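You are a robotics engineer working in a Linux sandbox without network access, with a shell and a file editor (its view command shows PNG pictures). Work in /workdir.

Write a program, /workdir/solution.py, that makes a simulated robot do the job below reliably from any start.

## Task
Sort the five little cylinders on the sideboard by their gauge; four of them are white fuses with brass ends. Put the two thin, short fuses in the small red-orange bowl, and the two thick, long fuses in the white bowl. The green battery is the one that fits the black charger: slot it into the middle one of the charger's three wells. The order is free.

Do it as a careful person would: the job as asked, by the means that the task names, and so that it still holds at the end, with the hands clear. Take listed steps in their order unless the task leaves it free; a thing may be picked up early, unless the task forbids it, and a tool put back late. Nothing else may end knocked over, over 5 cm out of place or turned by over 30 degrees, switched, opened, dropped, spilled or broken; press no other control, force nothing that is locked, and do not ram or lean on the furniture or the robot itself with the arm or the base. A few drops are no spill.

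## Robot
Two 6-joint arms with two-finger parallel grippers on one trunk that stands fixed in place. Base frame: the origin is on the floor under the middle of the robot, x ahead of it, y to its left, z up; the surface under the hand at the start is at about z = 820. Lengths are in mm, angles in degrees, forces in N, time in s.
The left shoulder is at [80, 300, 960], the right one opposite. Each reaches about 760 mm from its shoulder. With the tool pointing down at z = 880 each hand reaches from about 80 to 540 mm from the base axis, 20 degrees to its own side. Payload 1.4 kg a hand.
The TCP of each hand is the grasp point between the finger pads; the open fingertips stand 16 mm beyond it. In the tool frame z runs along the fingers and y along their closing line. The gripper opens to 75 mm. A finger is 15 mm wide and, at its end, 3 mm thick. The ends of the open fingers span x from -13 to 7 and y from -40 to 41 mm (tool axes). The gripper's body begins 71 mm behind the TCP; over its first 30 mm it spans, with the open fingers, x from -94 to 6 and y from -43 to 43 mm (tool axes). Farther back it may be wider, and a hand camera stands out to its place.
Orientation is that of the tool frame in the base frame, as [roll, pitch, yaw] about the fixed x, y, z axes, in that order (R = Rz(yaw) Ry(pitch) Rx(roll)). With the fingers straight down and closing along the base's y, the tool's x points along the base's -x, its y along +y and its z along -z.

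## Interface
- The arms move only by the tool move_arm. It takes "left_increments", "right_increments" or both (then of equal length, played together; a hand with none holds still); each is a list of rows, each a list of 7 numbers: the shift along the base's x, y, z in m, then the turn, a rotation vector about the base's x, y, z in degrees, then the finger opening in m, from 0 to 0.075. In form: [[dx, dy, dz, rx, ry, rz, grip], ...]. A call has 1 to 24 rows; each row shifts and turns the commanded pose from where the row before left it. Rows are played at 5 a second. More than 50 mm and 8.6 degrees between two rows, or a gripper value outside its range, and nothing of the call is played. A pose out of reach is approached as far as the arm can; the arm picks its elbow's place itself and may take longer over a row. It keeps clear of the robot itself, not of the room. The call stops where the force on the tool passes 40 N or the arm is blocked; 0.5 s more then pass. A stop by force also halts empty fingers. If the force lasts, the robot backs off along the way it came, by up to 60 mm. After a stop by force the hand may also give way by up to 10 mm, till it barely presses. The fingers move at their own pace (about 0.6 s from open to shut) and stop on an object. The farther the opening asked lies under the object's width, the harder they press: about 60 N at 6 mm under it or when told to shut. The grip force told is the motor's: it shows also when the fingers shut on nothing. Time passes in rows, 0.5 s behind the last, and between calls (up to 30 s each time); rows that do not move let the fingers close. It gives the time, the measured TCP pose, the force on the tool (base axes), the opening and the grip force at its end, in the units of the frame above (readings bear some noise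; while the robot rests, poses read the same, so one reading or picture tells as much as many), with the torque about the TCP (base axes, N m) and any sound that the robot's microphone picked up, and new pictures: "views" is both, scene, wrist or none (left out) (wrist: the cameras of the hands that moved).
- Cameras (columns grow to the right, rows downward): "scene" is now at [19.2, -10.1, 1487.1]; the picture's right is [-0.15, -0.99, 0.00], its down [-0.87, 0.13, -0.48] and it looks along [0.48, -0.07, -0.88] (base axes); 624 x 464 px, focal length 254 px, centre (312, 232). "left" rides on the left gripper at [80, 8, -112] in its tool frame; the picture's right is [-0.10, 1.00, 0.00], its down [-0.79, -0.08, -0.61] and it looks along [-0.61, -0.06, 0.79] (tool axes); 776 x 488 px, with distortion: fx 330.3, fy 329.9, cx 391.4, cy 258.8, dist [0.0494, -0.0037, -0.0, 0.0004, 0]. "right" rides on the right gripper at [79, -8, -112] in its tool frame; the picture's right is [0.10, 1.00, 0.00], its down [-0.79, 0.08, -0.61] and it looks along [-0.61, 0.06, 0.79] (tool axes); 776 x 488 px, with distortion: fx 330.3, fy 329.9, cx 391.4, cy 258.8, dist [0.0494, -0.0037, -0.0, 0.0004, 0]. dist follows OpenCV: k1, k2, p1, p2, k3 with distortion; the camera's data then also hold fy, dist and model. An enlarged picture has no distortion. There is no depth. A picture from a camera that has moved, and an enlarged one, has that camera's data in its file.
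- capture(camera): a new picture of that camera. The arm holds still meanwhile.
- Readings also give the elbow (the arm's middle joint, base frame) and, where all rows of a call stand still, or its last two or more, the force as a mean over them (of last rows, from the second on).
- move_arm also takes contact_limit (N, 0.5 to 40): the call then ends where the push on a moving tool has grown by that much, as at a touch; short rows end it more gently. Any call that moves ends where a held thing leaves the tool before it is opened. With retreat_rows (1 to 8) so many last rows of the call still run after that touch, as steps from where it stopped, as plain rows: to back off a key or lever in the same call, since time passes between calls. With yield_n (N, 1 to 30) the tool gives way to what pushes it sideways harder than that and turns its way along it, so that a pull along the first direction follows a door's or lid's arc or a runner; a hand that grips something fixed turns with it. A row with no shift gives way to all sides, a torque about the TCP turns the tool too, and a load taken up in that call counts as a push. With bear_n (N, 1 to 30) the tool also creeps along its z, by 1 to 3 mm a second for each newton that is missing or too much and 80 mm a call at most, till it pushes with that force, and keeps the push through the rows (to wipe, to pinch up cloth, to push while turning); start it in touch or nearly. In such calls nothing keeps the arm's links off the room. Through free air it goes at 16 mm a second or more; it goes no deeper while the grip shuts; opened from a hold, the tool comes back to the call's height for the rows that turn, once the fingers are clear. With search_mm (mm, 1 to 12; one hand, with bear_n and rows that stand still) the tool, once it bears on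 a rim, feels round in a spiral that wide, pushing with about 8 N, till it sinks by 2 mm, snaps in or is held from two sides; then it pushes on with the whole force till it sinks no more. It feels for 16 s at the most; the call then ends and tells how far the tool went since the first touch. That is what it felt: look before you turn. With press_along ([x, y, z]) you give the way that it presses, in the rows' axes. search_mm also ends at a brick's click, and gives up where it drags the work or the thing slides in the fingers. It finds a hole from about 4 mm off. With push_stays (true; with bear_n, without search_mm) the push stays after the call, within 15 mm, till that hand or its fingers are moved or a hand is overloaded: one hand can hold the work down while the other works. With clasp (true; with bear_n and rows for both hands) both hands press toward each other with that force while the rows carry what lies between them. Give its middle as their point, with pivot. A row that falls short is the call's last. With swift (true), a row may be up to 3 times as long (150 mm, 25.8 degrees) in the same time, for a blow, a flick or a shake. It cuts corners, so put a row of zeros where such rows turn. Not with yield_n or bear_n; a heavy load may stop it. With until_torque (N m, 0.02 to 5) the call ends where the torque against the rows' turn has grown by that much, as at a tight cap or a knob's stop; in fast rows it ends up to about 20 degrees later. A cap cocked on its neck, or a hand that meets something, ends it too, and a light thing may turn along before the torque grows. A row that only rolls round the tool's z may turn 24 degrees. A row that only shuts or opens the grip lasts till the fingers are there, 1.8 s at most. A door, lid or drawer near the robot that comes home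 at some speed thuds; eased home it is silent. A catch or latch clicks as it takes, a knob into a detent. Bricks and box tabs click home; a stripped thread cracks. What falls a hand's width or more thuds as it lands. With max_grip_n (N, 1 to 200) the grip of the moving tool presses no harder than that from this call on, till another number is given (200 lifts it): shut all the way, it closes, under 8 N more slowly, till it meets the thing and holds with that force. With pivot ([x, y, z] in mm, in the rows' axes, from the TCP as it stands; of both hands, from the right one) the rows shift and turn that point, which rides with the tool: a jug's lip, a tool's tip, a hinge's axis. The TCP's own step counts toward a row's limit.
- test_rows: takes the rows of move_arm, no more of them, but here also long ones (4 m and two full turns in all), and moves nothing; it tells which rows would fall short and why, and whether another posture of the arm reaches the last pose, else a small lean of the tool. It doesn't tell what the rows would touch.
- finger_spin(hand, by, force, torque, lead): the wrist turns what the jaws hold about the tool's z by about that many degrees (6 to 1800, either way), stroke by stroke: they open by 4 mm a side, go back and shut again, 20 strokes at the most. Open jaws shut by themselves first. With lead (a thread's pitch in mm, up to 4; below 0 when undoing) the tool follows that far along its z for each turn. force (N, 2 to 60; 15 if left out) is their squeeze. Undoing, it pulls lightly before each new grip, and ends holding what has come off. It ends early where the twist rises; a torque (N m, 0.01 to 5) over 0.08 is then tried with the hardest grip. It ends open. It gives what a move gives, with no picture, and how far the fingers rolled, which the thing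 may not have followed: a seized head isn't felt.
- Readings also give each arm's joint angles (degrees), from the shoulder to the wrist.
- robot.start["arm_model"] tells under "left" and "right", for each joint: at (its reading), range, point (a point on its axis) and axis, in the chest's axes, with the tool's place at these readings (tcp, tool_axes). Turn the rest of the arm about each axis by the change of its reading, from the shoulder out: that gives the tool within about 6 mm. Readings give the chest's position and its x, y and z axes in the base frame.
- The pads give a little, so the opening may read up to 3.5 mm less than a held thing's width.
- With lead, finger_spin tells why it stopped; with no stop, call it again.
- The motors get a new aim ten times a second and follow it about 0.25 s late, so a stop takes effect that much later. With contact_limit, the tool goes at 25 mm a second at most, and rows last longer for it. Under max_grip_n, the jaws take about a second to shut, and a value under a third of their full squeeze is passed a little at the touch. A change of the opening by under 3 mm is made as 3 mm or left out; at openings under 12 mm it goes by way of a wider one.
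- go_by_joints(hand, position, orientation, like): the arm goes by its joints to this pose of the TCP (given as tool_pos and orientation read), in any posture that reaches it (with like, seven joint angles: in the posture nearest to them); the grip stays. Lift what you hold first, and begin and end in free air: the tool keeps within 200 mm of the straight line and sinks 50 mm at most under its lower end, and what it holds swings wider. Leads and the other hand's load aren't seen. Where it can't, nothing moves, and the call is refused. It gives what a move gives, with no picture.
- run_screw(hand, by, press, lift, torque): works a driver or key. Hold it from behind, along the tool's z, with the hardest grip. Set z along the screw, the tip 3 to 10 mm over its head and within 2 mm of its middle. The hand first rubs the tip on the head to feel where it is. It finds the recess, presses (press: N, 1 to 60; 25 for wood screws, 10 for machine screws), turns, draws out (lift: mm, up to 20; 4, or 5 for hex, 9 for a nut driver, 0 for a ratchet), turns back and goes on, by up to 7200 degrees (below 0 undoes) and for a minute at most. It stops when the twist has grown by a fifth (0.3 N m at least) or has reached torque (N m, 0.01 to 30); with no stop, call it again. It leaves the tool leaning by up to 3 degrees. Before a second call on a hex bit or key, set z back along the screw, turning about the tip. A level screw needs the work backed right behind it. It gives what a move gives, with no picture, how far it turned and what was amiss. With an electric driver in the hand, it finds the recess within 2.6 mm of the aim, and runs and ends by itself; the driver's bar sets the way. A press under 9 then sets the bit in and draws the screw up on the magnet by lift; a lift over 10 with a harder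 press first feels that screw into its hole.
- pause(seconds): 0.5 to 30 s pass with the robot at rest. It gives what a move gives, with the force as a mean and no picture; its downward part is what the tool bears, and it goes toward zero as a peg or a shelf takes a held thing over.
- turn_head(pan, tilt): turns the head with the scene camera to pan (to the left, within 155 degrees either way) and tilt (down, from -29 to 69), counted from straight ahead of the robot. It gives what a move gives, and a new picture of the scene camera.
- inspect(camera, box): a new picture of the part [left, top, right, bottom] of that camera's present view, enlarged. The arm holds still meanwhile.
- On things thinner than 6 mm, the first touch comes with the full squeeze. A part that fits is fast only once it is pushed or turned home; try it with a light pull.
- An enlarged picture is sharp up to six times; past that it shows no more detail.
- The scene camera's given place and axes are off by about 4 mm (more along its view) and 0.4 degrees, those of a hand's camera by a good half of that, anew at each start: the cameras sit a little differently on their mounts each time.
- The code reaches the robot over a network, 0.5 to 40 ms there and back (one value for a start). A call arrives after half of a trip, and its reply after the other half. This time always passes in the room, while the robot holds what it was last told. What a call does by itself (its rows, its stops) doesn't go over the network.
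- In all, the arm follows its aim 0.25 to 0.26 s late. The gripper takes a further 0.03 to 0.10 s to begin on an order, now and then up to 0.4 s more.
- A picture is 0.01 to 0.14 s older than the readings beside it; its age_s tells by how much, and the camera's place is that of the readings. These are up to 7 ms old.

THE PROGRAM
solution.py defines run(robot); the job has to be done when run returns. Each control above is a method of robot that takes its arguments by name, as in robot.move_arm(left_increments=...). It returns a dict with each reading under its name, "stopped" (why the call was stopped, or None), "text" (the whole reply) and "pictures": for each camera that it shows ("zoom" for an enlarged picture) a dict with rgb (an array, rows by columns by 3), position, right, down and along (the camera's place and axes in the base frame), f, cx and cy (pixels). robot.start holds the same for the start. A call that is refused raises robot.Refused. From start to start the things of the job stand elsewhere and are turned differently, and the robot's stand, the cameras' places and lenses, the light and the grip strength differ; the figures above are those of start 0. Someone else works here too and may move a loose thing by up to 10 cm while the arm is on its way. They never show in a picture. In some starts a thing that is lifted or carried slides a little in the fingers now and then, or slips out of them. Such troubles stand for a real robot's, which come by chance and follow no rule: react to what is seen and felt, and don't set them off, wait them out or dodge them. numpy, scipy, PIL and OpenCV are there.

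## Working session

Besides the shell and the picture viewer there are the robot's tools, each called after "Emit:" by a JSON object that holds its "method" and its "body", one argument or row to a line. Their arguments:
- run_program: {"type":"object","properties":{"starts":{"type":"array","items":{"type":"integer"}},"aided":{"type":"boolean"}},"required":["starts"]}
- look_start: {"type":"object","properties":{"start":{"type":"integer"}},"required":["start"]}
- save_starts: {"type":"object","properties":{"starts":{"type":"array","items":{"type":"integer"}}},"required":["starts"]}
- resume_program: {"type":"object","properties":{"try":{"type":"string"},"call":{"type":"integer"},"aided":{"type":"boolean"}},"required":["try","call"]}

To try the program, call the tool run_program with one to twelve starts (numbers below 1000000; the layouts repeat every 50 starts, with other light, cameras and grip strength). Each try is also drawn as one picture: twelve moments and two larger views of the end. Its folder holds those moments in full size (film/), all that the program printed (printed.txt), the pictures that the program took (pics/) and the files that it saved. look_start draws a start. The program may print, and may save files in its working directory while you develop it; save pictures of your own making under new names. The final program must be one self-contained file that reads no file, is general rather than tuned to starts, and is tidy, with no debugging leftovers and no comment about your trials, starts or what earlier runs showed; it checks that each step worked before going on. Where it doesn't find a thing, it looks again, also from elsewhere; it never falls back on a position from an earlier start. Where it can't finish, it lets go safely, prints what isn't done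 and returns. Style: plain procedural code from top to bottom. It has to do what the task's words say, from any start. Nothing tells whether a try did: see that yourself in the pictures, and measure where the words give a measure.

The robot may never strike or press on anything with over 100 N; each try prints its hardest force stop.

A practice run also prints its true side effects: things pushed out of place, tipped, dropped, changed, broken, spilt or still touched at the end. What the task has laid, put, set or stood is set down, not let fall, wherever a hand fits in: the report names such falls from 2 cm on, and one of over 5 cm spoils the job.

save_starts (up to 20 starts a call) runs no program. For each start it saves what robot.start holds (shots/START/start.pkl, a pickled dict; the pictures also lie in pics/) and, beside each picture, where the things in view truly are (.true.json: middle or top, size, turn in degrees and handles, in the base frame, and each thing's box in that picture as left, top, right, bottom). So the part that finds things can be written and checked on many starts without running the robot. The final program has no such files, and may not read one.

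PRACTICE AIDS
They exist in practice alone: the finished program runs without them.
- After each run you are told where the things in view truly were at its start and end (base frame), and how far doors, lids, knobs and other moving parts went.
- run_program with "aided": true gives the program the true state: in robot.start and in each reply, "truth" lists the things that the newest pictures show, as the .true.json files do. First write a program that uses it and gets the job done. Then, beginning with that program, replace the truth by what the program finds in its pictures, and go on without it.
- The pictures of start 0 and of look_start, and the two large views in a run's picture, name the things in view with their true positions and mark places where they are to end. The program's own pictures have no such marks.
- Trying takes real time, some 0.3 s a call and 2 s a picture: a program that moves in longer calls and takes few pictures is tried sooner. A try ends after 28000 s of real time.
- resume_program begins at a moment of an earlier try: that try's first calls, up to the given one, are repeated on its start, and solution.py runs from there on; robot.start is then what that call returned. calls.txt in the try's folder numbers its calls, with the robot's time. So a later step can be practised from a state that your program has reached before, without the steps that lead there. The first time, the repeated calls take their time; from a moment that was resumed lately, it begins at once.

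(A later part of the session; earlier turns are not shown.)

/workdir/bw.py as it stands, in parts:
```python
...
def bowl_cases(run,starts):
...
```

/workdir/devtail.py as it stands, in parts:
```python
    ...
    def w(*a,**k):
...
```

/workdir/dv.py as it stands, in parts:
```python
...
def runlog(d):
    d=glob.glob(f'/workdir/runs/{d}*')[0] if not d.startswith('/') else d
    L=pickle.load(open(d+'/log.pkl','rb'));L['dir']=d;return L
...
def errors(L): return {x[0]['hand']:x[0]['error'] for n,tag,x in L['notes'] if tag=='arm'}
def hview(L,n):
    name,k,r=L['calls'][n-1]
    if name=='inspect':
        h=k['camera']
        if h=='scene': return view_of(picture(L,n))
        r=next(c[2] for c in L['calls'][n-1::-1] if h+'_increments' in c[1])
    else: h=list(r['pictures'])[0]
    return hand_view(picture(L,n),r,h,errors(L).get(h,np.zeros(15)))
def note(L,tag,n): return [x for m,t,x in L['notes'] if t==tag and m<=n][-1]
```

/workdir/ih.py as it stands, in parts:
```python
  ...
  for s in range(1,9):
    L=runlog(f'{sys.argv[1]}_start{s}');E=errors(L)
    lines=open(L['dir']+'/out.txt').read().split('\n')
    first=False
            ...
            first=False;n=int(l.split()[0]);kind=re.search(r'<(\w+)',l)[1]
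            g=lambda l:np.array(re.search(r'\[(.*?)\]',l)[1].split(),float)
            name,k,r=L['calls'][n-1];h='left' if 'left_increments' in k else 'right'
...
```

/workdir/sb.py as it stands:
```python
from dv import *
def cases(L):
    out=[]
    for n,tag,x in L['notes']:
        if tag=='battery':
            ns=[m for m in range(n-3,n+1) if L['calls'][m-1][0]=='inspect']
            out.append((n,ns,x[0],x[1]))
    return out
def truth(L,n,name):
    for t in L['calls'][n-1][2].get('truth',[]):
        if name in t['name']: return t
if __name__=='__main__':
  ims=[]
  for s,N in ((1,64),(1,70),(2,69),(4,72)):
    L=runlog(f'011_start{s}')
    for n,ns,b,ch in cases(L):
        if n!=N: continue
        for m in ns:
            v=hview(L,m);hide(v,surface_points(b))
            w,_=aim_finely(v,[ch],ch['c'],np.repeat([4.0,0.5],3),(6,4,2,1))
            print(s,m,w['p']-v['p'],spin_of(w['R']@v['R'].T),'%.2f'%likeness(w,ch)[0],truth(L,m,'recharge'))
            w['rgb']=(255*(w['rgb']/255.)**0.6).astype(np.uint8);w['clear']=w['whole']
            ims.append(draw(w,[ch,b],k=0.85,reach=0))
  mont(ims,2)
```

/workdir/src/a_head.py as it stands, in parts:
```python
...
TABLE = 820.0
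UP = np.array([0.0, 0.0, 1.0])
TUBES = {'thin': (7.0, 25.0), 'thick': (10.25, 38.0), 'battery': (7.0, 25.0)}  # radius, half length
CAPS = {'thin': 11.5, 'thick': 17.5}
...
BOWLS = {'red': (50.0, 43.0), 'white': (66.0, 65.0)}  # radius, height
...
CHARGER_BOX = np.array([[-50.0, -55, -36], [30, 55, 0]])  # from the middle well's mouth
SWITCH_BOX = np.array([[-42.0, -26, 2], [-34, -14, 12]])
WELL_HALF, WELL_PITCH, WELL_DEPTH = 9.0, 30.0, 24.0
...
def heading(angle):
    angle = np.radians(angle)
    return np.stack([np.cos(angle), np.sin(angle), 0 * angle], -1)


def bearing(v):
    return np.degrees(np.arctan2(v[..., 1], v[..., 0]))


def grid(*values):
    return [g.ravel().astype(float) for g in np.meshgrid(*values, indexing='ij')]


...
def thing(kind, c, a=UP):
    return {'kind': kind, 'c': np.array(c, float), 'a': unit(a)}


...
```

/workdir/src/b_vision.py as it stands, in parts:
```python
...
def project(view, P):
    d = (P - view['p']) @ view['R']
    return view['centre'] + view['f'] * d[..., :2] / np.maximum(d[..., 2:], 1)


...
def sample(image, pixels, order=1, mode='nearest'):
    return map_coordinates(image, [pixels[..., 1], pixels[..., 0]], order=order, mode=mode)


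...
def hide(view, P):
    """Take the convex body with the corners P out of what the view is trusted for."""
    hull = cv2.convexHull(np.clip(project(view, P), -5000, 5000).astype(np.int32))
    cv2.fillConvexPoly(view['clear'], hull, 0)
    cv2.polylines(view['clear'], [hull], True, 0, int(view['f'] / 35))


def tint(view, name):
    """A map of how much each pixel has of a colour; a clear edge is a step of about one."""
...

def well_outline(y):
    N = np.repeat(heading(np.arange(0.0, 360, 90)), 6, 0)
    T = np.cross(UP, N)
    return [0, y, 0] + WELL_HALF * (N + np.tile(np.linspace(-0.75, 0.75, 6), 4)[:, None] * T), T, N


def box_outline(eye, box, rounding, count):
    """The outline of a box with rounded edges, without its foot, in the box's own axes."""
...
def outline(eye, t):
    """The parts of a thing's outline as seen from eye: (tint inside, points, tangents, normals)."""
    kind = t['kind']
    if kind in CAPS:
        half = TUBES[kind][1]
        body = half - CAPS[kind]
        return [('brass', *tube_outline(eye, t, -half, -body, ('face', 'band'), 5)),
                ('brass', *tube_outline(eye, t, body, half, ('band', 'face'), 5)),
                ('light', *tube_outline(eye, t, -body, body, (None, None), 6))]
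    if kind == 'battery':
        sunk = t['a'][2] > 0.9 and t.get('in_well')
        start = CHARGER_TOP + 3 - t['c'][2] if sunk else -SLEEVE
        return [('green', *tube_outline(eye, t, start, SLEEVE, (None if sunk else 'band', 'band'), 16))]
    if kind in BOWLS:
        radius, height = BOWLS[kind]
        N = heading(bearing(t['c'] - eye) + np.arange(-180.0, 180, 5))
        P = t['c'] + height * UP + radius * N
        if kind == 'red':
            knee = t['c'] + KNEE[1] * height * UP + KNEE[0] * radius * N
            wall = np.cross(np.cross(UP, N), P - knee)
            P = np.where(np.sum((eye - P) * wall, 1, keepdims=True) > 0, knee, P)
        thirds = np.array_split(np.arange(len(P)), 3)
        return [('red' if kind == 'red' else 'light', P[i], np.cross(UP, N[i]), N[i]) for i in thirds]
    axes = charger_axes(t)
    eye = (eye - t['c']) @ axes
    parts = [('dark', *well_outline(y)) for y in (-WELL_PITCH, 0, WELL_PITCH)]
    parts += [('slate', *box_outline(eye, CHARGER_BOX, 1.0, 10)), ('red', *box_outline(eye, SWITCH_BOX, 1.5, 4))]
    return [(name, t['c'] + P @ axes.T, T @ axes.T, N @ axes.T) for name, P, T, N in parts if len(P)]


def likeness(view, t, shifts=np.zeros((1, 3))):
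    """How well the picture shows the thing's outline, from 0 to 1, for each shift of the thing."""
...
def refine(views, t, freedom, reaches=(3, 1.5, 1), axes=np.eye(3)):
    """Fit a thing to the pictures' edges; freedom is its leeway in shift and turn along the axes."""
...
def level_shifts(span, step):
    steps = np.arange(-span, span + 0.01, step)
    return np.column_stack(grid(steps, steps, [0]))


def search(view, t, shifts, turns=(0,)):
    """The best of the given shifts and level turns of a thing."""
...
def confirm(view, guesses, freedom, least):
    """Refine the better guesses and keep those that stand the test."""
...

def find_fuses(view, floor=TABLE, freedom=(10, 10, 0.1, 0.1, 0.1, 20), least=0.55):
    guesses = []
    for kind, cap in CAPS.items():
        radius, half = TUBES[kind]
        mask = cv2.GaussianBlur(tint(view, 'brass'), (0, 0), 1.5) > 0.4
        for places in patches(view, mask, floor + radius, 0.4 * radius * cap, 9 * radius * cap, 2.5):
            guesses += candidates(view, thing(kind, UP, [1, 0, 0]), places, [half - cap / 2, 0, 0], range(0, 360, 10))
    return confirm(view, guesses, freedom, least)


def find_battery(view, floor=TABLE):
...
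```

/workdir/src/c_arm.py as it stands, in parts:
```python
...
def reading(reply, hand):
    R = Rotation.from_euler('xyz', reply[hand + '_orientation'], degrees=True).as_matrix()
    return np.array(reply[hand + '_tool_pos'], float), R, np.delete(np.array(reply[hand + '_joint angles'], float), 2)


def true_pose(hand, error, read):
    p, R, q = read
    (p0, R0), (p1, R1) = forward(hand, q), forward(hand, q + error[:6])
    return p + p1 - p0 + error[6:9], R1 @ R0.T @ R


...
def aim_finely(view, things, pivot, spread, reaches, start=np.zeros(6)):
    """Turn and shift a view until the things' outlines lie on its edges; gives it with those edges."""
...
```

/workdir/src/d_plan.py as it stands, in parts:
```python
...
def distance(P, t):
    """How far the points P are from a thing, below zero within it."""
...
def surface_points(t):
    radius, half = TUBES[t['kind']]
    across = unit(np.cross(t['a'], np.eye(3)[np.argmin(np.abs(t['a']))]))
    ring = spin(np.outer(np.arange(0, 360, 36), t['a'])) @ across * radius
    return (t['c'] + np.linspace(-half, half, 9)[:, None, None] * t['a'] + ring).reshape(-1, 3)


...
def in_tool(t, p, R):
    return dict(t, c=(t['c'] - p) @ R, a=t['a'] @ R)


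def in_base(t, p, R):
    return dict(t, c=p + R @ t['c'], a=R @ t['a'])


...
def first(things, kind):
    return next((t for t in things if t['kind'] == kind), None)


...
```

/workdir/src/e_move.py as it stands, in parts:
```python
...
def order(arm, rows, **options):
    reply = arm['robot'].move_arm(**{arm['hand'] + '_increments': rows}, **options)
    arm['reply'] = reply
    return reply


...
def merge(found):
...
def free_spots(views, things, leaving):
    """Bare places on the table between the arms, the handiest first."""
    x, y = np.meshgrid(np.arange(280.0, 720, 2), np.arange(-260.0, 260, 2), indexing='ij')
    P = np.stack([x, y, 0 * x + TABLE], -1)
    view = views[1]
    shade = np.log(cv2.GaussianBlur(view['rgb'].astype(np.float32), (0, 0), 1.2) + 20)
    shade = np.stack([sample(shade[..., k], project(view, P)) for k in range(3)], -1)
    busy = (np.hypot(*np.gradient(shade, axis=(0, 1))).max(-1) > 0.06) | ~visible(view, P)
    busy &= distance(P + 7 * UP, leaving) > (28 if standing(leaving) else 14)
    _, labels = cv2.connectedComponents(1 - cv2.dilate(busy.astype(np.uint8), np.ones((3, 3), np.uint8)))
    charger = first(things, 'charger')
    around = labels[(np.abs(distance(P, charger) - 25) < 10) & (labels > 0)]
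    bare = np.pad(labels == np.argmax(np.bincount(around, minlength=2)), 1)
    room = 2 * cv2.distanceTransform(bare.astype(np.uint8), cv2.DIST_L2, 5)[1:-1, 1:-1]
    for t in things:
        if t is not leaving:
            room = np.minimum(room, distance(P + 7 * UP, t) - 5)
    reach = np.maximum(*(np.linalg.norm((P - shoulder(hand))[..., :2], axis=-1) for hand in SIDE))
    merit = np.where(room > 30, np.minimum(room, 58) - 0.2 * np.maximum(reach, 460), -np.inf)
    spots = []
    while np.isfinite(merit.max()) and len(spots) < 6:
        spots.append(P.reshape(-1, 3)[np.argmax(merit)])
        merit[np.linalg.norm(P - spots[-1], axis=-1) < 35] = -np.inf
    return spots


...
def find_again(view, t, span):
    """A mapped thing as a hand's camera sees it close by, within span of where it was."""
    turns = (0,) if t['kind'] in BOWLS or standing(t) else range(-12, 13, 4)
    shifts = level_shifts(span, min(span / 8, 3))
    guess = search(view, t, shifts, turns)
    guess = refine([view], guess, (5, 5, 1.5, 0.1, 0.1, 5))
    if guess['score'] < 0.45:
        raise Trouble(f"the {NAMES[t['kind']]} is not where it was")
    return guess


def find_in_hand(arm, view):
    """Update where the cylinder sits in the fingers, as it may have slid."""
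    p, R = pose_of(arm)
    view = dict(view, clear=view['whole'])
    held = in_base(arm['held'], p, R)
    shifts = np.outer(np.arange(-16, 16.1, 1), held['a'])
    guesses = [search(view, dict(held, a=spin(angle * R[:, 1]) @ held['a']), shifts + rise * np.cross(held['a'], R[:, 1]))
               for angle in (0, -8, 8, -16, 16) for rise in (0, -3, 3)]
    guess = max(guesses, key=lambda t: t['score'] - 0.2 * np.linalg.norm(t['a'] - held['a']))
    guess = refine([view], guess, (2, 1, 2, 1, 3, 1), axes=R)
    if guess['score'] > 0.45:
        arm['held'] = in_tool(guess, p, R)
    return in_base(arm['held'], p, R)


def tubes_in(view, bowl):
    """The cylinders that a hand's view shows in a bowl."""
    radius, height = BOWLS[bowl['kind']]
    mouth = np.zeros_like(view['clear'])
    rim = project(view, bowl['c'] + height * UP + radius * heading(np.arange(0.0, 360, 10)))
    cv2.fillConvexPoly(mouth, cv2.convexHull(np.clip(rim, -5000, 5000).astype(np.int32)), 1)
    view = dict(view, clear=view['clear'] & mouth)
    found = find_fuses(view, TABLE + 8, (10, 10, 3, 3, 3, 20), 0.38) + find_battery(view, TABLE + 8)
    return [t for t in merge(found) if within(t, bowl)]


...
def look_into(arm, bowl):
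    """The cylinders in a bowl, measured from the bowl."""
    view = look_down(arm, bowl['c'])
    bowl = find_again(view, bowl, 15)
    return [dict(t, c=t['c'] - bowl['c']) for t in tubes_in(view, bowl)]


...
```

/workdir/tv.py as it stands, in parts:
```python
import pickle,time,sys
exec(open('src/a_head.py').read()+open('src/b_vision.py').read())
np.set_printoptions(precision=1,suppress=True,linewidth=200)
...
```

View /workdir/m.png

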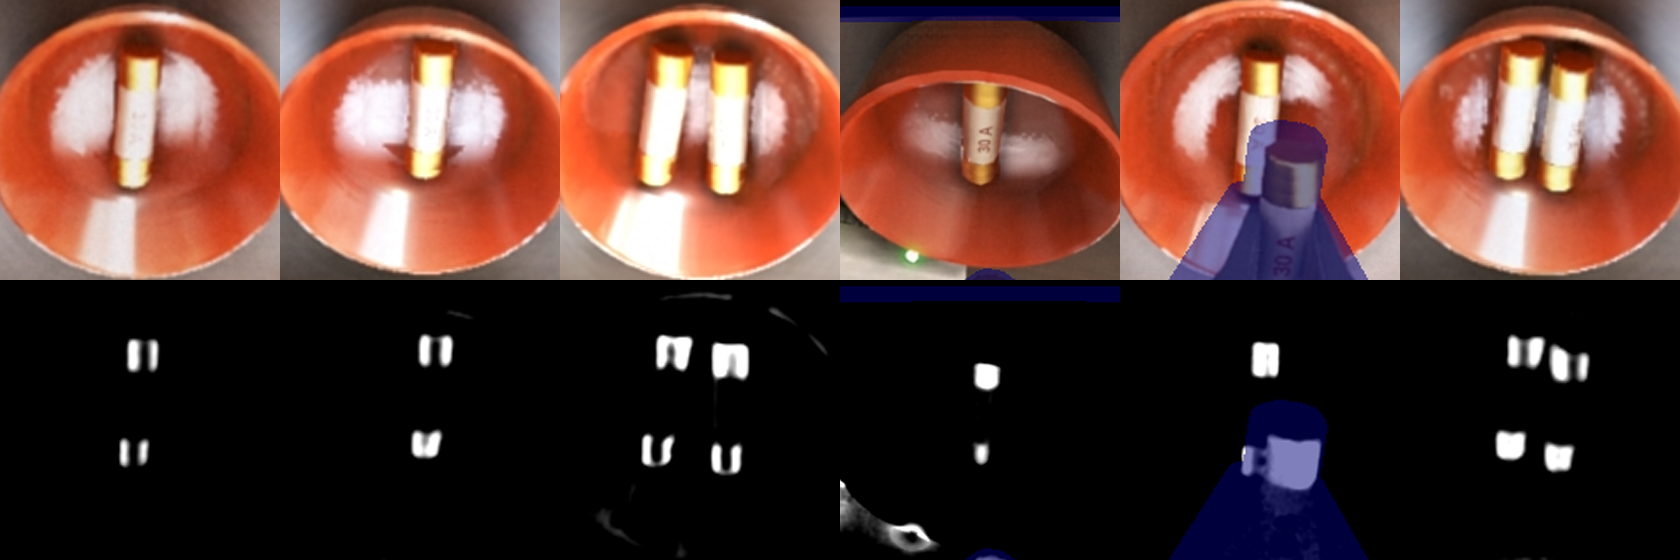

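```bash
cd /workdir && cat > bw2.py <<'EOF'
from bw import *
def fuses_in(view, bowl,least=0.3):
    """The fuses in a bowl, told by their brass alone, as touching ones have no clear outline."""
    def cover(start, end, aside):
        along, across = grid(np.linspace(start, end, 6)[1:-1], radius * np.array(aside))
        P = t['c'] + 0.5 * radius * UP + np.outer(along, t['a']) + np.outer(across, np.cross(UP, t['a']))
        return sample(brass, project(view, P + shifts[:, None])).mean(1)

    highlight = 2 * int(2.5 * view['f'] / np.linalg.norm(bowl['c'] - view['p'])) + 1
    brass = cv2.morphologyEx(tint(view, 'brass') * view['clear'], cv2.MORPH_CLOSE, np.ones((highlight, highlight)))
    guesses, shifts = [], level_shifts(30, 1.5)
    for kind, cap in CAPS.items():
        radius, half = TUBES[kind]
        for turn in range(0, 180, 6):
            t = thing(kind, bowl['c'] + 2 * radius * UP, heading(turn))
            caps = [cover(way * half, way * (half - cap), (-0.5, 0, 0.5)) for way in (-1, 1)]
            beside = [cover(half, half - cap, [side]) + cover(-half, cap - half, [side]) for side in (-1.3, 1.3)]
            score = np.min(caps, 0) - cover(cap - half, half - cap, [0]) - 0.2 * np.min(beside, 0)
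            guesses += [dict(t, c=t['c'] + shifts[i], score=score[i]) for i in np.flatnonzero(score > least)]
    return merge(guesses)
def mouth_view(view,bowl):
    radius, height = BOWLS[bowl['kind']]
    mouth = np.zeros_like(view['clear'])
    rim = project(view, bowl['c'] + height * UP + radius * heading(np.arange(0.0, 360, 10)))
    cv2.fillConvexPoly(mouth, cv2.convexHull(np.clip(rim, -5000, 5000).astype(np.int32)), 1)
    return dict(view, clear=view['clear'] & mouth)
if __name__=='__main__':
  C=bowl_cases('011',range(1,9));seen=set()
  for c in C:
    key=(c['s'],c['bowl']['kind'],len(c['F']),c['empty'])
    if key in seen: continue
    seen.add(key)
    v=hview(c['L'],c['n'])
    if not c['empty']: hide(v,surface_points(note(c['L'],'inhand',c['n'])[0]))
    t0=time.time();f=fuses_in(mouth_view(v,c['bowl']),c['bowl'],0.25)
    if c['F'] or f: print(c['s'],c['n'],c['bowl']['kind'][0],'A' if c['empty'] else 'h',*[(*x[0][:2].astype(int).tolist(),int(x[1]+90)%180) for x in c['F']],'|',*[(t['kind'],*(t['c']-c['bowl']['c'])[:2].round().astype(int).tolist(),round(float(bearing(t['a']))),round(float(t['score']),2)) for t in f])
EOF
python3 bw2.py
```

```text
1 198 r A (-1, 3, 174) | ('thin', 3, 4, 174, 0.92)
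1 219 r h (-1, 3, 174) | ('thin', 3, 3, 174, 0.88)
1 229 r A (3, -5, 175) (1, 12, 176) | ('thin', 3, 10, 0, 0.97) ('thin', 6, -3, 174, 0.97)
1 262 w A (1, 0, 175) | ('thick', 4, 0, 174, 0.97)
1 312 w h (1, 0, 175) | ('thick', 3, 0, 174, 1.0) ('thick', -6, -14, 174, 0.27)
1 321 w A (-4, -17, 172) (2, 2, 175) | ('thick', 3, 4, 174, 0.97) ('thick', 0, -16, 174, 0.94)
2 240 w A (1, 0, 7) | ('thick', 2, -2, 6, 1.0) ('thick', 0, 14, 6, 0.33)
2 267 r A (-4, 2, 179) | ('thin', -2, 3, 0, 0.82)
2 286 r h (-4, 2, 179) | ('thin', 0, 3, 0, 0.73)
2 298 r A (2, 8, 177) (-3, -10, 175) | ('thin', 0, -9, 174, 0.9) ('thin', 4, 8, 0, 0.77)
2 324 w h (1, 0, 7) |
2 333 w A (-1, 19, 7) (1, 0, 7) | ('thick', 3, -3, 6, 1.0) ('thick', 4, 21, 6, 1.0)
3 129 w A (-1, 3, 176) | ('thick', -2, 4, 174, 0.98)
3 166 r A (-3, -2, 167) | ('thin', 0, -2, 168, 0.72)
4 175 w A (1, 0, 179) | ('thick', 2, -2, 0, 0.95) ('thick', -2, 14, 0, 0.26)
4 320 r A (-2, -2, 12) | ('thin', 0, -2, 12, 0.95)
4 503 r h (-2, -2, 12) | ('thin', 2, 2, 12, 0.43)
4 512 r A (2, -2, 13) (-1, -3, 12) | ('thin', 10, 0, 12, 0.98)
4 583 w h (1, 0, 179) |
4 593 w A (-1, 16, 5) (2, -4, 4) | ('thick', 0, -4, 6, 0.91) ('thick', 3, 15, 6, 0.87) ('thick', 0, 30, 6, 0.29)
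5 123 w A (-1, 0, 10) | ('thick', -2, 2, 12, 0.96) ('thick', 4, -12, 12, 0.26)
5 156 r A (-4, -4, 9) | ('thin', -2, -3, 12, 0.9)
5 181 r h (-4, -4, 9) | ('thin', -2, -3, 6, 0.7)
5 195 r A (-2, -11, 1) (-4, 10, 10) | ('thin', 2, -10, 0, 0.94) ('thin', -2, 9, 12, 0.94)
5 252 w h (-1, 0, 10) |
5 261 w A (-4, 17, 14) (0, -3, 15) | ('thick', 3, 0, 18, 0.98) ('thick', 3, 18, 12, 0.9)
6 120 w A (-1, 2, 13) | ('thick', 2, 4, 12, 0.97)
6 148 r A (-4, -4, 7) | ('thin', -2, -3, 6, 1.0)
6 182 r h (-4, -4, 7) | ('thin', -2, -3, 6, 1.0)
6 190 r A (-4, 7, 8) (-1, -9, 13) | ('thin', -3, 6, 6, 1.0) ('thin', 0, -8, 12, 0.99)
6 209 w h (-1, 2, 13) | ('thick', 9, 4, 12, 0.56)
6 217 w A (-4, -14, 9) (0, 7, 8) | ('thick', 2, 9, 6, 0.97) ('thick', 0, -15, 6, 0.94)
7 112 w A (0, 0, 168) | ('thick', 3, -2, 168, 0.99) ('thick', 2, 14, 168, 0.29)
7 146 r A (-2, -2, 169) | ('thin', 2, -2, 168, 0.76)
7 169 r h (-2, -2, 169) |
7 183 r A (2, 14, 170) (-3, -13, 164) | ('thin', 4, 14, 174, 0.92) ('thin', 0, -12, 162, 0.89)
7 262 w h (-1, 1, 170) | ('thick', 2, -2, 168, 0.99)
7 270 w A (2, 18, 169) (-1, -2, 168) | ('thick', 0, -4, 168, 0.98) ('thick', 8, 16, 168, 0.95)
8 114 w A (0, 1, 173) | ('thick', 3, 0, 174, 0.94) ('thick', -4, 17, 174, 0.27)
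8 154 r A (-1, -1, 179) | ('thin', 2, 0, 0, 0.98)
8 173 r h (-1, -1, 179) | ('thin', 2, -2, 0, 0.93)
8 182 r A (-1, -14, 179) (-1, 10, 7) | ('thin', 2, 10, 6, 0.99) ('thin', 3, -14, 0, 0.92)
8 240 w h (0, 1, 173) | ('thick', 4, 2, 174, 0.94) ('thick', -6, -12, 174, 0.29)
8 248 w A (-2, -14, 173) (0, 6, 173) | ('thick', 2, 8, 168, 0.92) ('thick', 2, -16, 174, 0.89)
```

```bash
cd /workdir && python3 - <<'EOF'
def sub(p,a,b,n=1):
    s=open(p).read();assert s.count(a)==n,(p,a,s.count(a));open(p,'w').write(s.replace(a,b))
# charger: the wells as one part
sub('src/b_vision.py','''def well_outline(y):
    N = np.repeat(heading(np.arange(0.0, 360, 90)), 6, 0)
    T = np.cross(UP, N)
    return [0, y, 0] + WELL_HALF * (N + np.tile(np.linspace(-0.75, 0.75, 6), 4)[:, None] * T), T, N
''','''def wells_outline():
    y, side, along = grid((-WELL_PITCH, 0, WELL_PITCH), range(0, 360, 90), np.linspace(-0.75, 0.75, 6))
    N, T = heading(side), heading(side + 90)
    return np.outer(y, [0, 1, 0]) + WELL_HALF * (N + along[:, None] * T), T, N
''')
sub('src/b_vision.py','''    parts = [('dark', *well_outline(y)) for y in (-WELL_PITCH, 0, WELL_PITCH)]
    parts += [('slate', *box_outline(eye, CHARGER_BOX, 1.0, 10)), ('red', *box_outline(eye, SWITCH_BOX, 1.5, 4))]
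''','''    parts = [('dark', *wells_outline()), ('slate', *box_outline(eye, CHARGER_BOX, 1.0, 10)),
             ('red', *box_outline(eye, SWITCH_BOX, 1.5, 4))]
''')
sub('src/b_vision.py','''def find_fuses(view, floor=TABLE, freedom=(10, 10, 0.1, 0.1, 0.1, 20), least=0.55):''','''def find_fuses(view):''')
sub('src/b_vision.py','''mask, floor + radius, 0.4 * radius''','''mask, TABLE + radius, 0.4 * radius''')
sub('src/b_vision.py','''    return confirm(view, guesses, freedom, least)

''','''    return confirm(view, guesses, (10, 10, 0.1, 0.1, 0.1, 20), 0.55)


def find_fuses_in(view, bowl):
    """Guesses at the fuses in a bowl, by their brass alone, as touching ones have no clear outline."""
    def cover(start, end, aside):
        along, across = grid(np.linspace(start, end, 6)[1:-1], radius * np.array(aside))
        P = t['c'] + 0.5 * radius * UP + np.outer(along, t['a']) + np.outer(across, np.cross(UP, t['a']))
        return sample(brass, project(view, P + shifts[:, None])).mean(1)

    highlight = 2 * int(2.5 * view['f'] / np.linalg.norm(bowl['c'] - view['p'])) + 1
    brass = cv2.morphologyEx(tint(view, 'brass') * view['clear'], cv2.MORPH_CLOSE, np.ones((highlight, highlight)))
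    guesses, shifts = [], level_shifts(30, 1.5)
    for kind, cap in CAPS.items():
        radius, half = TUBES[kind]
        for turn in range(0, 180, 6):
            t = thing(kind, bowl['c'] + 2 * radius * UP, heading(turn))
            caps = [cover(way * half, way * (half - cap), (-0.5, 0, 0.5)) for way in (-1, 1)]
            beside = [cover(half, half - cap, [side]) + cover(-half, cap - half, [side]) for side in (-1.3, 1.3)]
            score = np.min(caps, 0) - cover(cap - half, half - cap, [0]) - 0.2 * np.min(beside, 0)
            guesses += [dict(t, c=t['c'] + shifts[i], score=score[i]) for i in np.flatnonzero(score > 0.5)]
    return guesses

''')
sub('src/e_move.py','''    found = find_fuses(view, TABLE + 8, (10, 10, 3, 3, 3, 20), 0.38) + find_battery(view, TABLE + 8)
''','''    found = find_fuses_in(view, bowl) + find_battery(view, TABLE + 8)
''')
sub('src/e_move.py','''    charger = first(things, 'charger')
    around = labels[(np.abs(distance(P, charger) - 25) < 10) & (labels > 0)]
''','''    around = labels[(np.abs(np.min([distance(P, t) for t in things], 0) - 25) < 10) & (labels > 0)]
''')
sub('src/e_move.py','''    if guess['score'] > 0.45:
        arm['held'] = in_tool(guess, p, R)
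    return in_base(arm['held'], p, R)
''','''    if guess['score'] < 0.45:
        return held
    if np.linalg.norm(guess['c'] - held['c']) > 8 or np.linalg.norm(guess['a'] - held['a']) > 0.1:
        arm['held'] = in_tool(guess, p, R)
    return guess
''')
sub('src/e_move.py','''    """Update where the cylinder sits in the fingers, as it may have slid."""''','''    """Where the held cylinder is; if it has clearly slid in the fingers, that is noted."""''')
sub('src/e_move.py',"bowl = find_again(view, bowl, 15)","bowl = find_again(view, bowl, 24)")
EOF
cat > sb2.py <<'EOF'
from sb import *
def tie_to(view, charger):
    seen = search(view, charger, level_shifts(15, 1.5))
    start = np.r_[charger['c'] - seen['c'], 0, 0, 0]
    view, _ = aim_finely(view, [charger], charger['c'], np.repeat([4.0, 0.5], 3), (4, 2, 1), start)
    return view
def sight(L,n,ns,b,ch):
    h=L['calls'][ns[0]-1][1]['camera']
    r=next(c[2] for c in L['calls'][ns[0]-1::-1] if h+'_increments' in c[1])
    p,R=true_pose(h,errors(L)[h],reading(r,h))
    import re
    l=[l for l in open(L['dir']+'/out.txt') if ' pick <batt' in l and int(l.split()[0])<n][-1]
    c,a=[np.array(x.split(),float) for x in re.findall(r'\[(.*?)\]',l)]
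    battery=in_base(thing('battery',c,a),p,R)
    views=[];sc=[]
    for i,m in enumerate(ns):
        view=hview(L,m);unmasked=view['whole'] if i==0 else view['clear'].copy()
        hide(view,surface_points(battery))
        view=tie_to(view,ch);sc.append(likeness(view,ch)[0])
        views.append(dict(view,clear=unmasked))
    shifts=np.column_stack(grid(*[np.arange(-13.5,14,1.5)]*3))
    b0=battery
    battery=dict(battery,c=battery['c']+shifts[np.argmax(np.prod([likeness(v,battery,shifts) for v in views],0))])
    battery=refine(views,battery,(4,4,4,2,6,2),(3,2,1,0.7),R)
    return battery,b0,sc,[likeness(v,battery)[0] for v in views],views
if __name__=='__main__':
  E=[]
  for s in map(int,sys.argv[2:]):
    L=runlog(f'{sys.argv[1]}_start{s}')
    for n,ns,b,ch in cases(L):
        t=truth(L,ns[0],'recharge') or truth(L,ns[1],'recharge');w=truth(L,ns[0],'well 2') or truth(L,ns[1],'well 2')
        t0=time.time();B,b0,sc,sb,_=sight(L,n,ns,b,ch)
        true=np.array(t['centre'])-np.array(w['top'])-[0,0,24]
        e=B['c']-ch['c']-true;E.append(e)
        print(s,n,'true',true-[0,0,25],'tilt',t['tilt'],'err',e,'old',b['c']-ch['c']-true,'prior',b0['c']-ch['c']-true,'a',np.degrees(B['a'][:2]),'ch %.2f %.2f'%tuple(sc),'b %.2f %.2f'%tuple(sb),'%.1fs'%(time.time()-t0))
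  print(np.median(E,0),np.std(E,0))
EOF
python3 sb2.py 011 1 2 3 4 5 6 7 8
```

```text
1 64 true [ 0.  5. 12.] tilt 1 err [ 1.   0.7 -0.8] old [-3.8 -6.5  1. ] prior [ 2.5 -5.9  0. ] a [1.2 0.4] ch 0.77 0.98 b 0.85 0.59 0.4s
1 70 true [5. 7. 6.] tilt 1 err [ 0.9  0.5 -1.2] old [-7.4 -4.1  0.6] prior [ 2.1 -6.1  0.7] a [-1.6 -0.4] ch 0.65 0.98 b 0.76 0.58 0.4s
1 102 true [ 7.  3. 11.] tilt 1 err [ 0.4 -0.  -0.6] old [-5.1 -3.3  0.9] prior [ 1.6 -5.6  0.7] a [ 0.5 -0.3] ch 0.76 0.98 b 0.83 0.59 0.4s
1 108 true [6. 2. 7.] tilt 1 err [ 0.   0.7 -1.2] old [-3.4 -1.5 -0.2] prior [ 0.9 -4.   1. ] a [ 0.4 -1. ] ch 0.77 0.98 b 0.79 0.60 0.4s
1 131 true [ 3.  1. 15.] tilt 2 err [-0.   0.2 -0.7] old [-0.2  0.1 -0.7] prior [ 0.6 -4.   0.7] a [1. 0.] ch 0.79 0.98 b 0.90 0.59 0.4s
1 137 true [ 1.  0. 10.] tilt 1 err [ 0.5  0.1 -1.1] old [ 0.5  0.1 -1.1] prior [ 0.9 -3.6  0.8] a [-0.1 -0.5] ch 0.74 0.98 b 0.84 0.60 0.4s
2 63 true [-4. -5. 25.] tilt 1 err [-0.  -0.2 -0.8] old [10.2  5.8 -5.5] prior [ 0.7  7.9 -2.3] a [ 0.4 -0.6] ch 0.93 0.99 b 1.00 0.78 0.3s
2 69 true [-10.  -3.  10.] tilt 1 err [ 1.  -0.1 -1. ] old [ 9.1  4.7 -3.9] prior [ 0.5  5.5 -0.3] a [0.2 0.2] ch 0.75 1.00 b 0.98 0.64 0.4s
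2 92 true [-9. -6. 29.] tilt 1 err [ 0.5 -0.1 -0.4] old [10.1  5.4 -6.3] prior [ 0.5  6.4 -0.5] a [-1.6 -0.1] ch 0.90 1.00 b 1.00 0.83 0.4s
2 98 true [-10.  -5.  18.] tilt 1 err [ 0.1 -0.2 -0.6] old [ 8.4  4.6 -5.9] prior [ 0.1  6.3 -1.2] a [-1.5 -0.1] ch 0.84 1.00 b 0.98 0.63 0.4s
2 121 true [-10.  -4.  29.] tilt 1 err [ 0.7 -0.6 -0.6] old [10.3  4.9 -6.6] prior [ 1.   6.3 -0.5] a [-1.8 -0.5] ch 0.89 1.00 b 1.00 0.83 0.4s
2 128 true [-9. -4. 21.] tilt 2 err [ 0.3 -0.3 -1. ] old [ 9.6  5.1 -6.9] prior [-0.7  5.  -1.8] a [-2.4 -0.4] ch 0.84 1.00 b 0.98 0.63 0.4s
2 181 true [-6. -3.  9.] tilt 1 err [ 0.  -0.3 -0.9] old [ 3.7  1.7 -2.6] prior [ 2.1  1.6 -0.8] a [0.3 1.1] ch 0.93 1.00 b 0.85 0.58 0.4s
2 188 true [-5.  0. 14.] tilt 0 err [ 0.8 -0.4 -0.7] old [ 0.9 -0.5 -0.7] prior [ 2.9  1.  -0.8] a [-0.3 -0.2] ch 0.95 1.00 b 0.92 0.59 0.4s
3 63 true [ 6.  0. 23.] tilt 1 err [ 0.9  0.4 -1. ] old [ 0.7  0.3 -1. ] prior [-9.9 -1.   0.8] a [-0.1 -0.8] ch 0.80 0.97 b 0.92 0.81 0.4s
3 72 true [0. 2. 3.] tilt 1 err [-0.1  0.3 -0.4] old [ 0.1  0.2 -0.4] prior [-9.8 -3.5  2. ] a [0.5 1.4] ch 0.70 0.97 b 0.77 0.72 0.4s
4 66 true [-5. -4. 23.] tilt 2 err [ 0.2 -0.4 -0.3] old [ 7.7  4.4 -5.2] prior [ 8.   2.9 -3.6] a [-0.8  0.9] ch 0.87 1.00 b 1.00 0.77 0.4s
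4 72 true [-6. -1. 13.] tilt 1 err [-0.  -0.4 -0.4] old [ 7.4  4.5 -5.4] prior [ 5.8  0.2 -3.3] a [ 0.2 -0.8] ch 0.76 0.99 b 1.00 0.61 0.4s
4 87 true [-8. -6. 32.] tilt 1 err [-0.4 -0.1 -0.6] old [ 7.   4.7 -5.1] prior [ 7.2  1.7 -3. ] a [-2.8 -1.7] ch 0.97 1.00 b 1.00 0.84 0.3s
4 93 true [-8. -6. 13.] tilt 1 err [ 0.2  0.1 -0.9] old [ 7.7  4.9 -6. ] prior [ 7.4  3.3 -3.7] a [-0.9 -1.2] ch 0.66 1.00 b 1.00 0.61 0.3s
4 110 true [-8. -3. 29.] tilt 2 err [ 0.6 -0.2 -0.3] old [ 7.9  4.7 -4.7] prior [ 7.6  1.6 -2.6] a [-3.  -2.3] ch 0.88 0.99 b 1.00 0.84 0.4s
4 116 true [-6. -4. 13.] tilt 2 err [ 0.5 -0.4 -0.3] old [ 7.9  4.4 -5.3] prior [ 5.9  0.2 -3.1] a [-1.5 -2. ] ch 0.67 1.00 b 1.00 0.61 0.4s
4 204 true [-8. -5. 23.] tilt 0 err [ 0.8  0.3 -0.7] old [ 8.3  5.2 -2. ] prior [ 4.9  3.7 -0.7] a [-0.8 -0.8] ch 0.72 0.97 b 0.79 0.75 0.4s
4 210 true [-8. -5. 11.] tilt 1 err [ 1.2 -0.3 -0.6] old [ 8.9  4.9 -2.2] prior [ 4.6  3.9 -0.2] a [-1.1 -1. ] ch 0.65 0.97 b 0.66 0.61 0.4s
4 229 true [-8. -6. 29.] tilt 3 err [ 0.9 -0.2 -0.4] old [ 8.7  4.8 -1.6] prior [3.8 5.6 0.7] a [-2.9 -2.2] ch 0.73 0.98 b 0.78 0.90 0.4s
4 235 true [-8. -6. 12.] tilt 4 err [ 0.7  0.1 -0.7] old [ 8.5  5.4 -1.7] prior [2.5 6.1 0.1] a [-3.9 -2.6] ch 0.57 0.97 b 0.65 0.58 0.3s
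4 257 true [-10.  -5.  32.] tilt 3 err [ 1.2  0.2 -0.5] old [ 9.1  5.3 -1.6] prior [3.7 6.4 0.1] a [-3.3 -2.2] ch 0.73 0.98 b 0.79 0.90 0.4s
4 265 true [-10.  -4.   3.] tilt 2 err [  1.2   0.6 -14. ] old [ 7.7  6.3 -2.8] prior [3.5 4.9 0.1] a [-2.2 -2.1] ch 0.57 0.97 b 0.33 0.68 0.3s
4 352 true [-10.  -2.  34.] tilt 2 err [ 0.3 -0.1 -0.8] old [ 9.8  5.1 -2. ] prior [ 9.5  2.5 -4.3] a [-1.7  0.6] ch 0.87 0.99 b 0.99 0.80 0.3s
4 358 true [-8. -2.  7.] tilt 2 err [-0.2 -0.7 -0.7] old [ 8.6  5.1 -6.7] prior [ 7.9  0.3 -3.8] a [-2.3  1.3] ch 0.26 1.00 b 0.82 0.52 0.3s
4 374 true [-9. -5. 33.] tilt 1 err [ 0.4 -0.9 -0.4] old [ 8.8  4.8 -5.7] prior [ 8.9  0.1 -3.2] a [-1.5 -0.2] ch 0.96 1.00 b 1.00 0.80 0.4s
4 383 true [-8. -6.  9.] tilt 0 err [ 1.   0.  -0.6] old [ 9.2  5.6 -6.7] prior [ 8.6  0.3 -3.5] a [ 0.8 -0.3] ch 0.38 1.00 b 0.95 0.53 0.3s
4 400 true [-10.  -5.  33.] tilt 1 err [ 0.7 -1.  -0.7] old [ 9.2  4.7 -5.8] prior [ 8.7 -0.6 -3.2] a [-0.5 -0.6] ch 0.97 1.00 b 1.00 0.83 0.3s
4 406 true [-9. -7. 15.] tilt 0 err [ 1.1  0.2 -0.9] old [ 9.1  5.6 -6.7] prior [ 8.7  0.7 -4.5] a [ 0.7 -0.5] ch 0.66 0.99 b 0.98 0.53 0.3s
4 457 true [ 5.  3. 20.] tilt 1 err [ 0.9 -0.1 -0.7] old [ 0.8 -0.  -0.7] prior [-8.7 -4.7  3.4] a [0.8 0.6] ch 0.72 0.97 b 0.89 0.69 0.3s
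4 464 true [-1.  0.  2.] tilt 1 err [ 0.8 -0.1 -0.6] old [ 0.8 -0.1 -0.6] prior [-8.6 -5.2  4.6] a [0.5 0.9] ch 0.67 0.97 b 0.48 0.65 0.3s
5 65 true [-3.  1. 11.] tilt 0 err [ 0.8  0.3 -1. ] old [ 0.8  0.3 -1. ] prior [ 5.8 -0.3 -1.7] a [0.1 0.5] ch 0.48 0.97 b 0.94 0.47 0.3s
5 73 true [ 1.  2. 13.] tilt 1 err [ 0.5 -0.1 -1.2] old [ 0.5 -0.1 -1.1] prior [ 4.5 -2.9 -1.8] a [-0.6 -0.3] ch 0.38 0.97 b 0.94 0.47 0.3s
6 67 true [-1. -4. 20.] tilt 1 err [ 0.2 -0.3 -0.9] old [ 0.2 -0.2 -0.9] prior [ 3.1  5.2 -2.9] a [-0.7 -0.1] ch 0.82 0.99 b 0.94 0.55 0.2s
6 74 true [-1.  1.  8.] tilt 1 err [ 1.  -0.3 -0.7] old [ 1.1 -0.3 -0.7] prior [ 3.3  4.2 -2.5] a [1.  0.4] ch 0.49 0.99 b 0.95 0.54 0.3s
7 64 true [-3.  2. 15.] tilt 1 err [-0.  -0.2 -1. ] old [-0.  -0.2 -1. ] prior [ 2.1 -0.3 -2.4] a [ 0.2 -0.8] ch 0.75 0.96 b 0.94 0.57 0.3s
7 71 true [ 0.  0. 14.] tilt 1 err [ 0.3  0.  -1.1] old [ 0.3 -0.  -1.1] prior [ 1.5 -0.7 -3.6] a [0.2 0.5] ch 0.67 0.96 b 0.94 0.57 0.3s
8 65 true [ 0. -2. 19.] tilt 1 err [ 1.   0.6 -0.9] old [ 1.   0.6 -0.9] prior [-3.3  0.3 -0.4] a [0.5 0.6] ch 0.75 0.99 b 0.91 0.53 0.3s
8 71 true [ 0. -1.  9.] tilt 0 err [ 0.3 -0.2 -1. ] old [ 0.3 -0.2 -1. ] prior [-4.2  0.6 -0.5] a [ 0.3 -0.1] ch 0.66 0.99 b 0.77 0.50 0.3s
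[ 0.5 -0.1 -0.7] [0.4 0.4 2. ]
```

```bash
cd /workdir && cat > pk.py <<'EOF'
import re,sys,glob
for d in sorted(glob.glob(f'/workdir/runs/{sys.argv[1]}_*'),key=lambda d:int(d.split('start')[1])):
    out=[];cur=None
    for l in open(d+'/out.txt'):
        if ' choose {' in l: cur=[re.search(r'thing=<(\w+)',l)[1][:4]+'.'+re.search(r'hand=(\w)',l)[1]+re.search(r'pitch=(-?\d+)',l)[1]]
        elif cur and 'find_again' in l and len(cur)<3: cur.append('[%s]%s'%(' '.join('%.0f'%float(x) for x in re.search(r' d \[(.*?)\]',l)[1].split()[:2]),re.search(r'(\.\d\d)>',l)[1]))
        elif cur and (' pick <' in l or 'TROUBLE' in l): out.append(''.join(cur)+('!' if 'TROUBLE' in l else ''));cur=None
    print(d.split('start')[1],' '.join(out))
EOF
python3 pk.py 011
```

```text
1 batt.r60[-3 -3].98[1 -2].93 thin.r15[-1 0].93[1 -0].95 thin.r35[-0 3].89[0 2].86 thic.l15[2 -1].94[1 2].93 thic.r30[-2 -3].88[4 3].88 thic.l10[-0 -0].97[1 0].91
2 batt.l60[-4 0].99[-0 2].82 batt.r50[-4 -1].96[1 -0].95 thic.l25[2 -0].93[-2 3].88 thin.r10[3 -5].97[-0 -2].96 thin.r35[-4 4].90[2 -2].83 thic.l30[0 -4].91[1 -2].77
3 batt.r60[-9 -2].70[3 1].74 thic.l30[-4 -0].93[-0 -1].87 thin.r30[2 0].94[1 -0].92
4 batt.l60[4 -8].00[1 3].00 thic.l10[3 -5].97[-0 0].96 batt.r60[6 -6].97[-2 -2].96 thin.r10[-3 0].93[-1 0].92 batt.l60[6 -9].99[0 5].97 batt.r60[-7 -14].63[4 6].78 thin.r40[-2 9].85[2 4].76 thic.l35[2 -3].93[10 -3].80! thic.r10[4 1].85[-1 0].81 thic.l15[-3 -2].94[-0 0].89
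5 batt.l60[-1 -4].97[2 1].96 thic.l10[-2 -1].93[-1 -0].84 thin.r25[-1 2].92[0 1].87 thin.r35[0 4].84[1 2].75 thic.r50[3 2].87[1 -1].87 thic.l10[0 -2].91[1 1].89Traceback (most recent call last):
  File "/workdir/pk.py", line 6, in <module>
    elif cur and 'find_again' in l and len(cur)<3: cur.append('[%s]%s'%(' '.join('%.0f'%float(x) for x in re.search(r' d \[(.*?)\]',l)[1].split()[:2]),re.search(r'(\.\d\d)>',l)[1]))
                                                                                                          ~~~~~~~~~~~~~~~~~~~~~~~~~~~~^^^
TypeError: 'NoneType' object is not subscriptable
```

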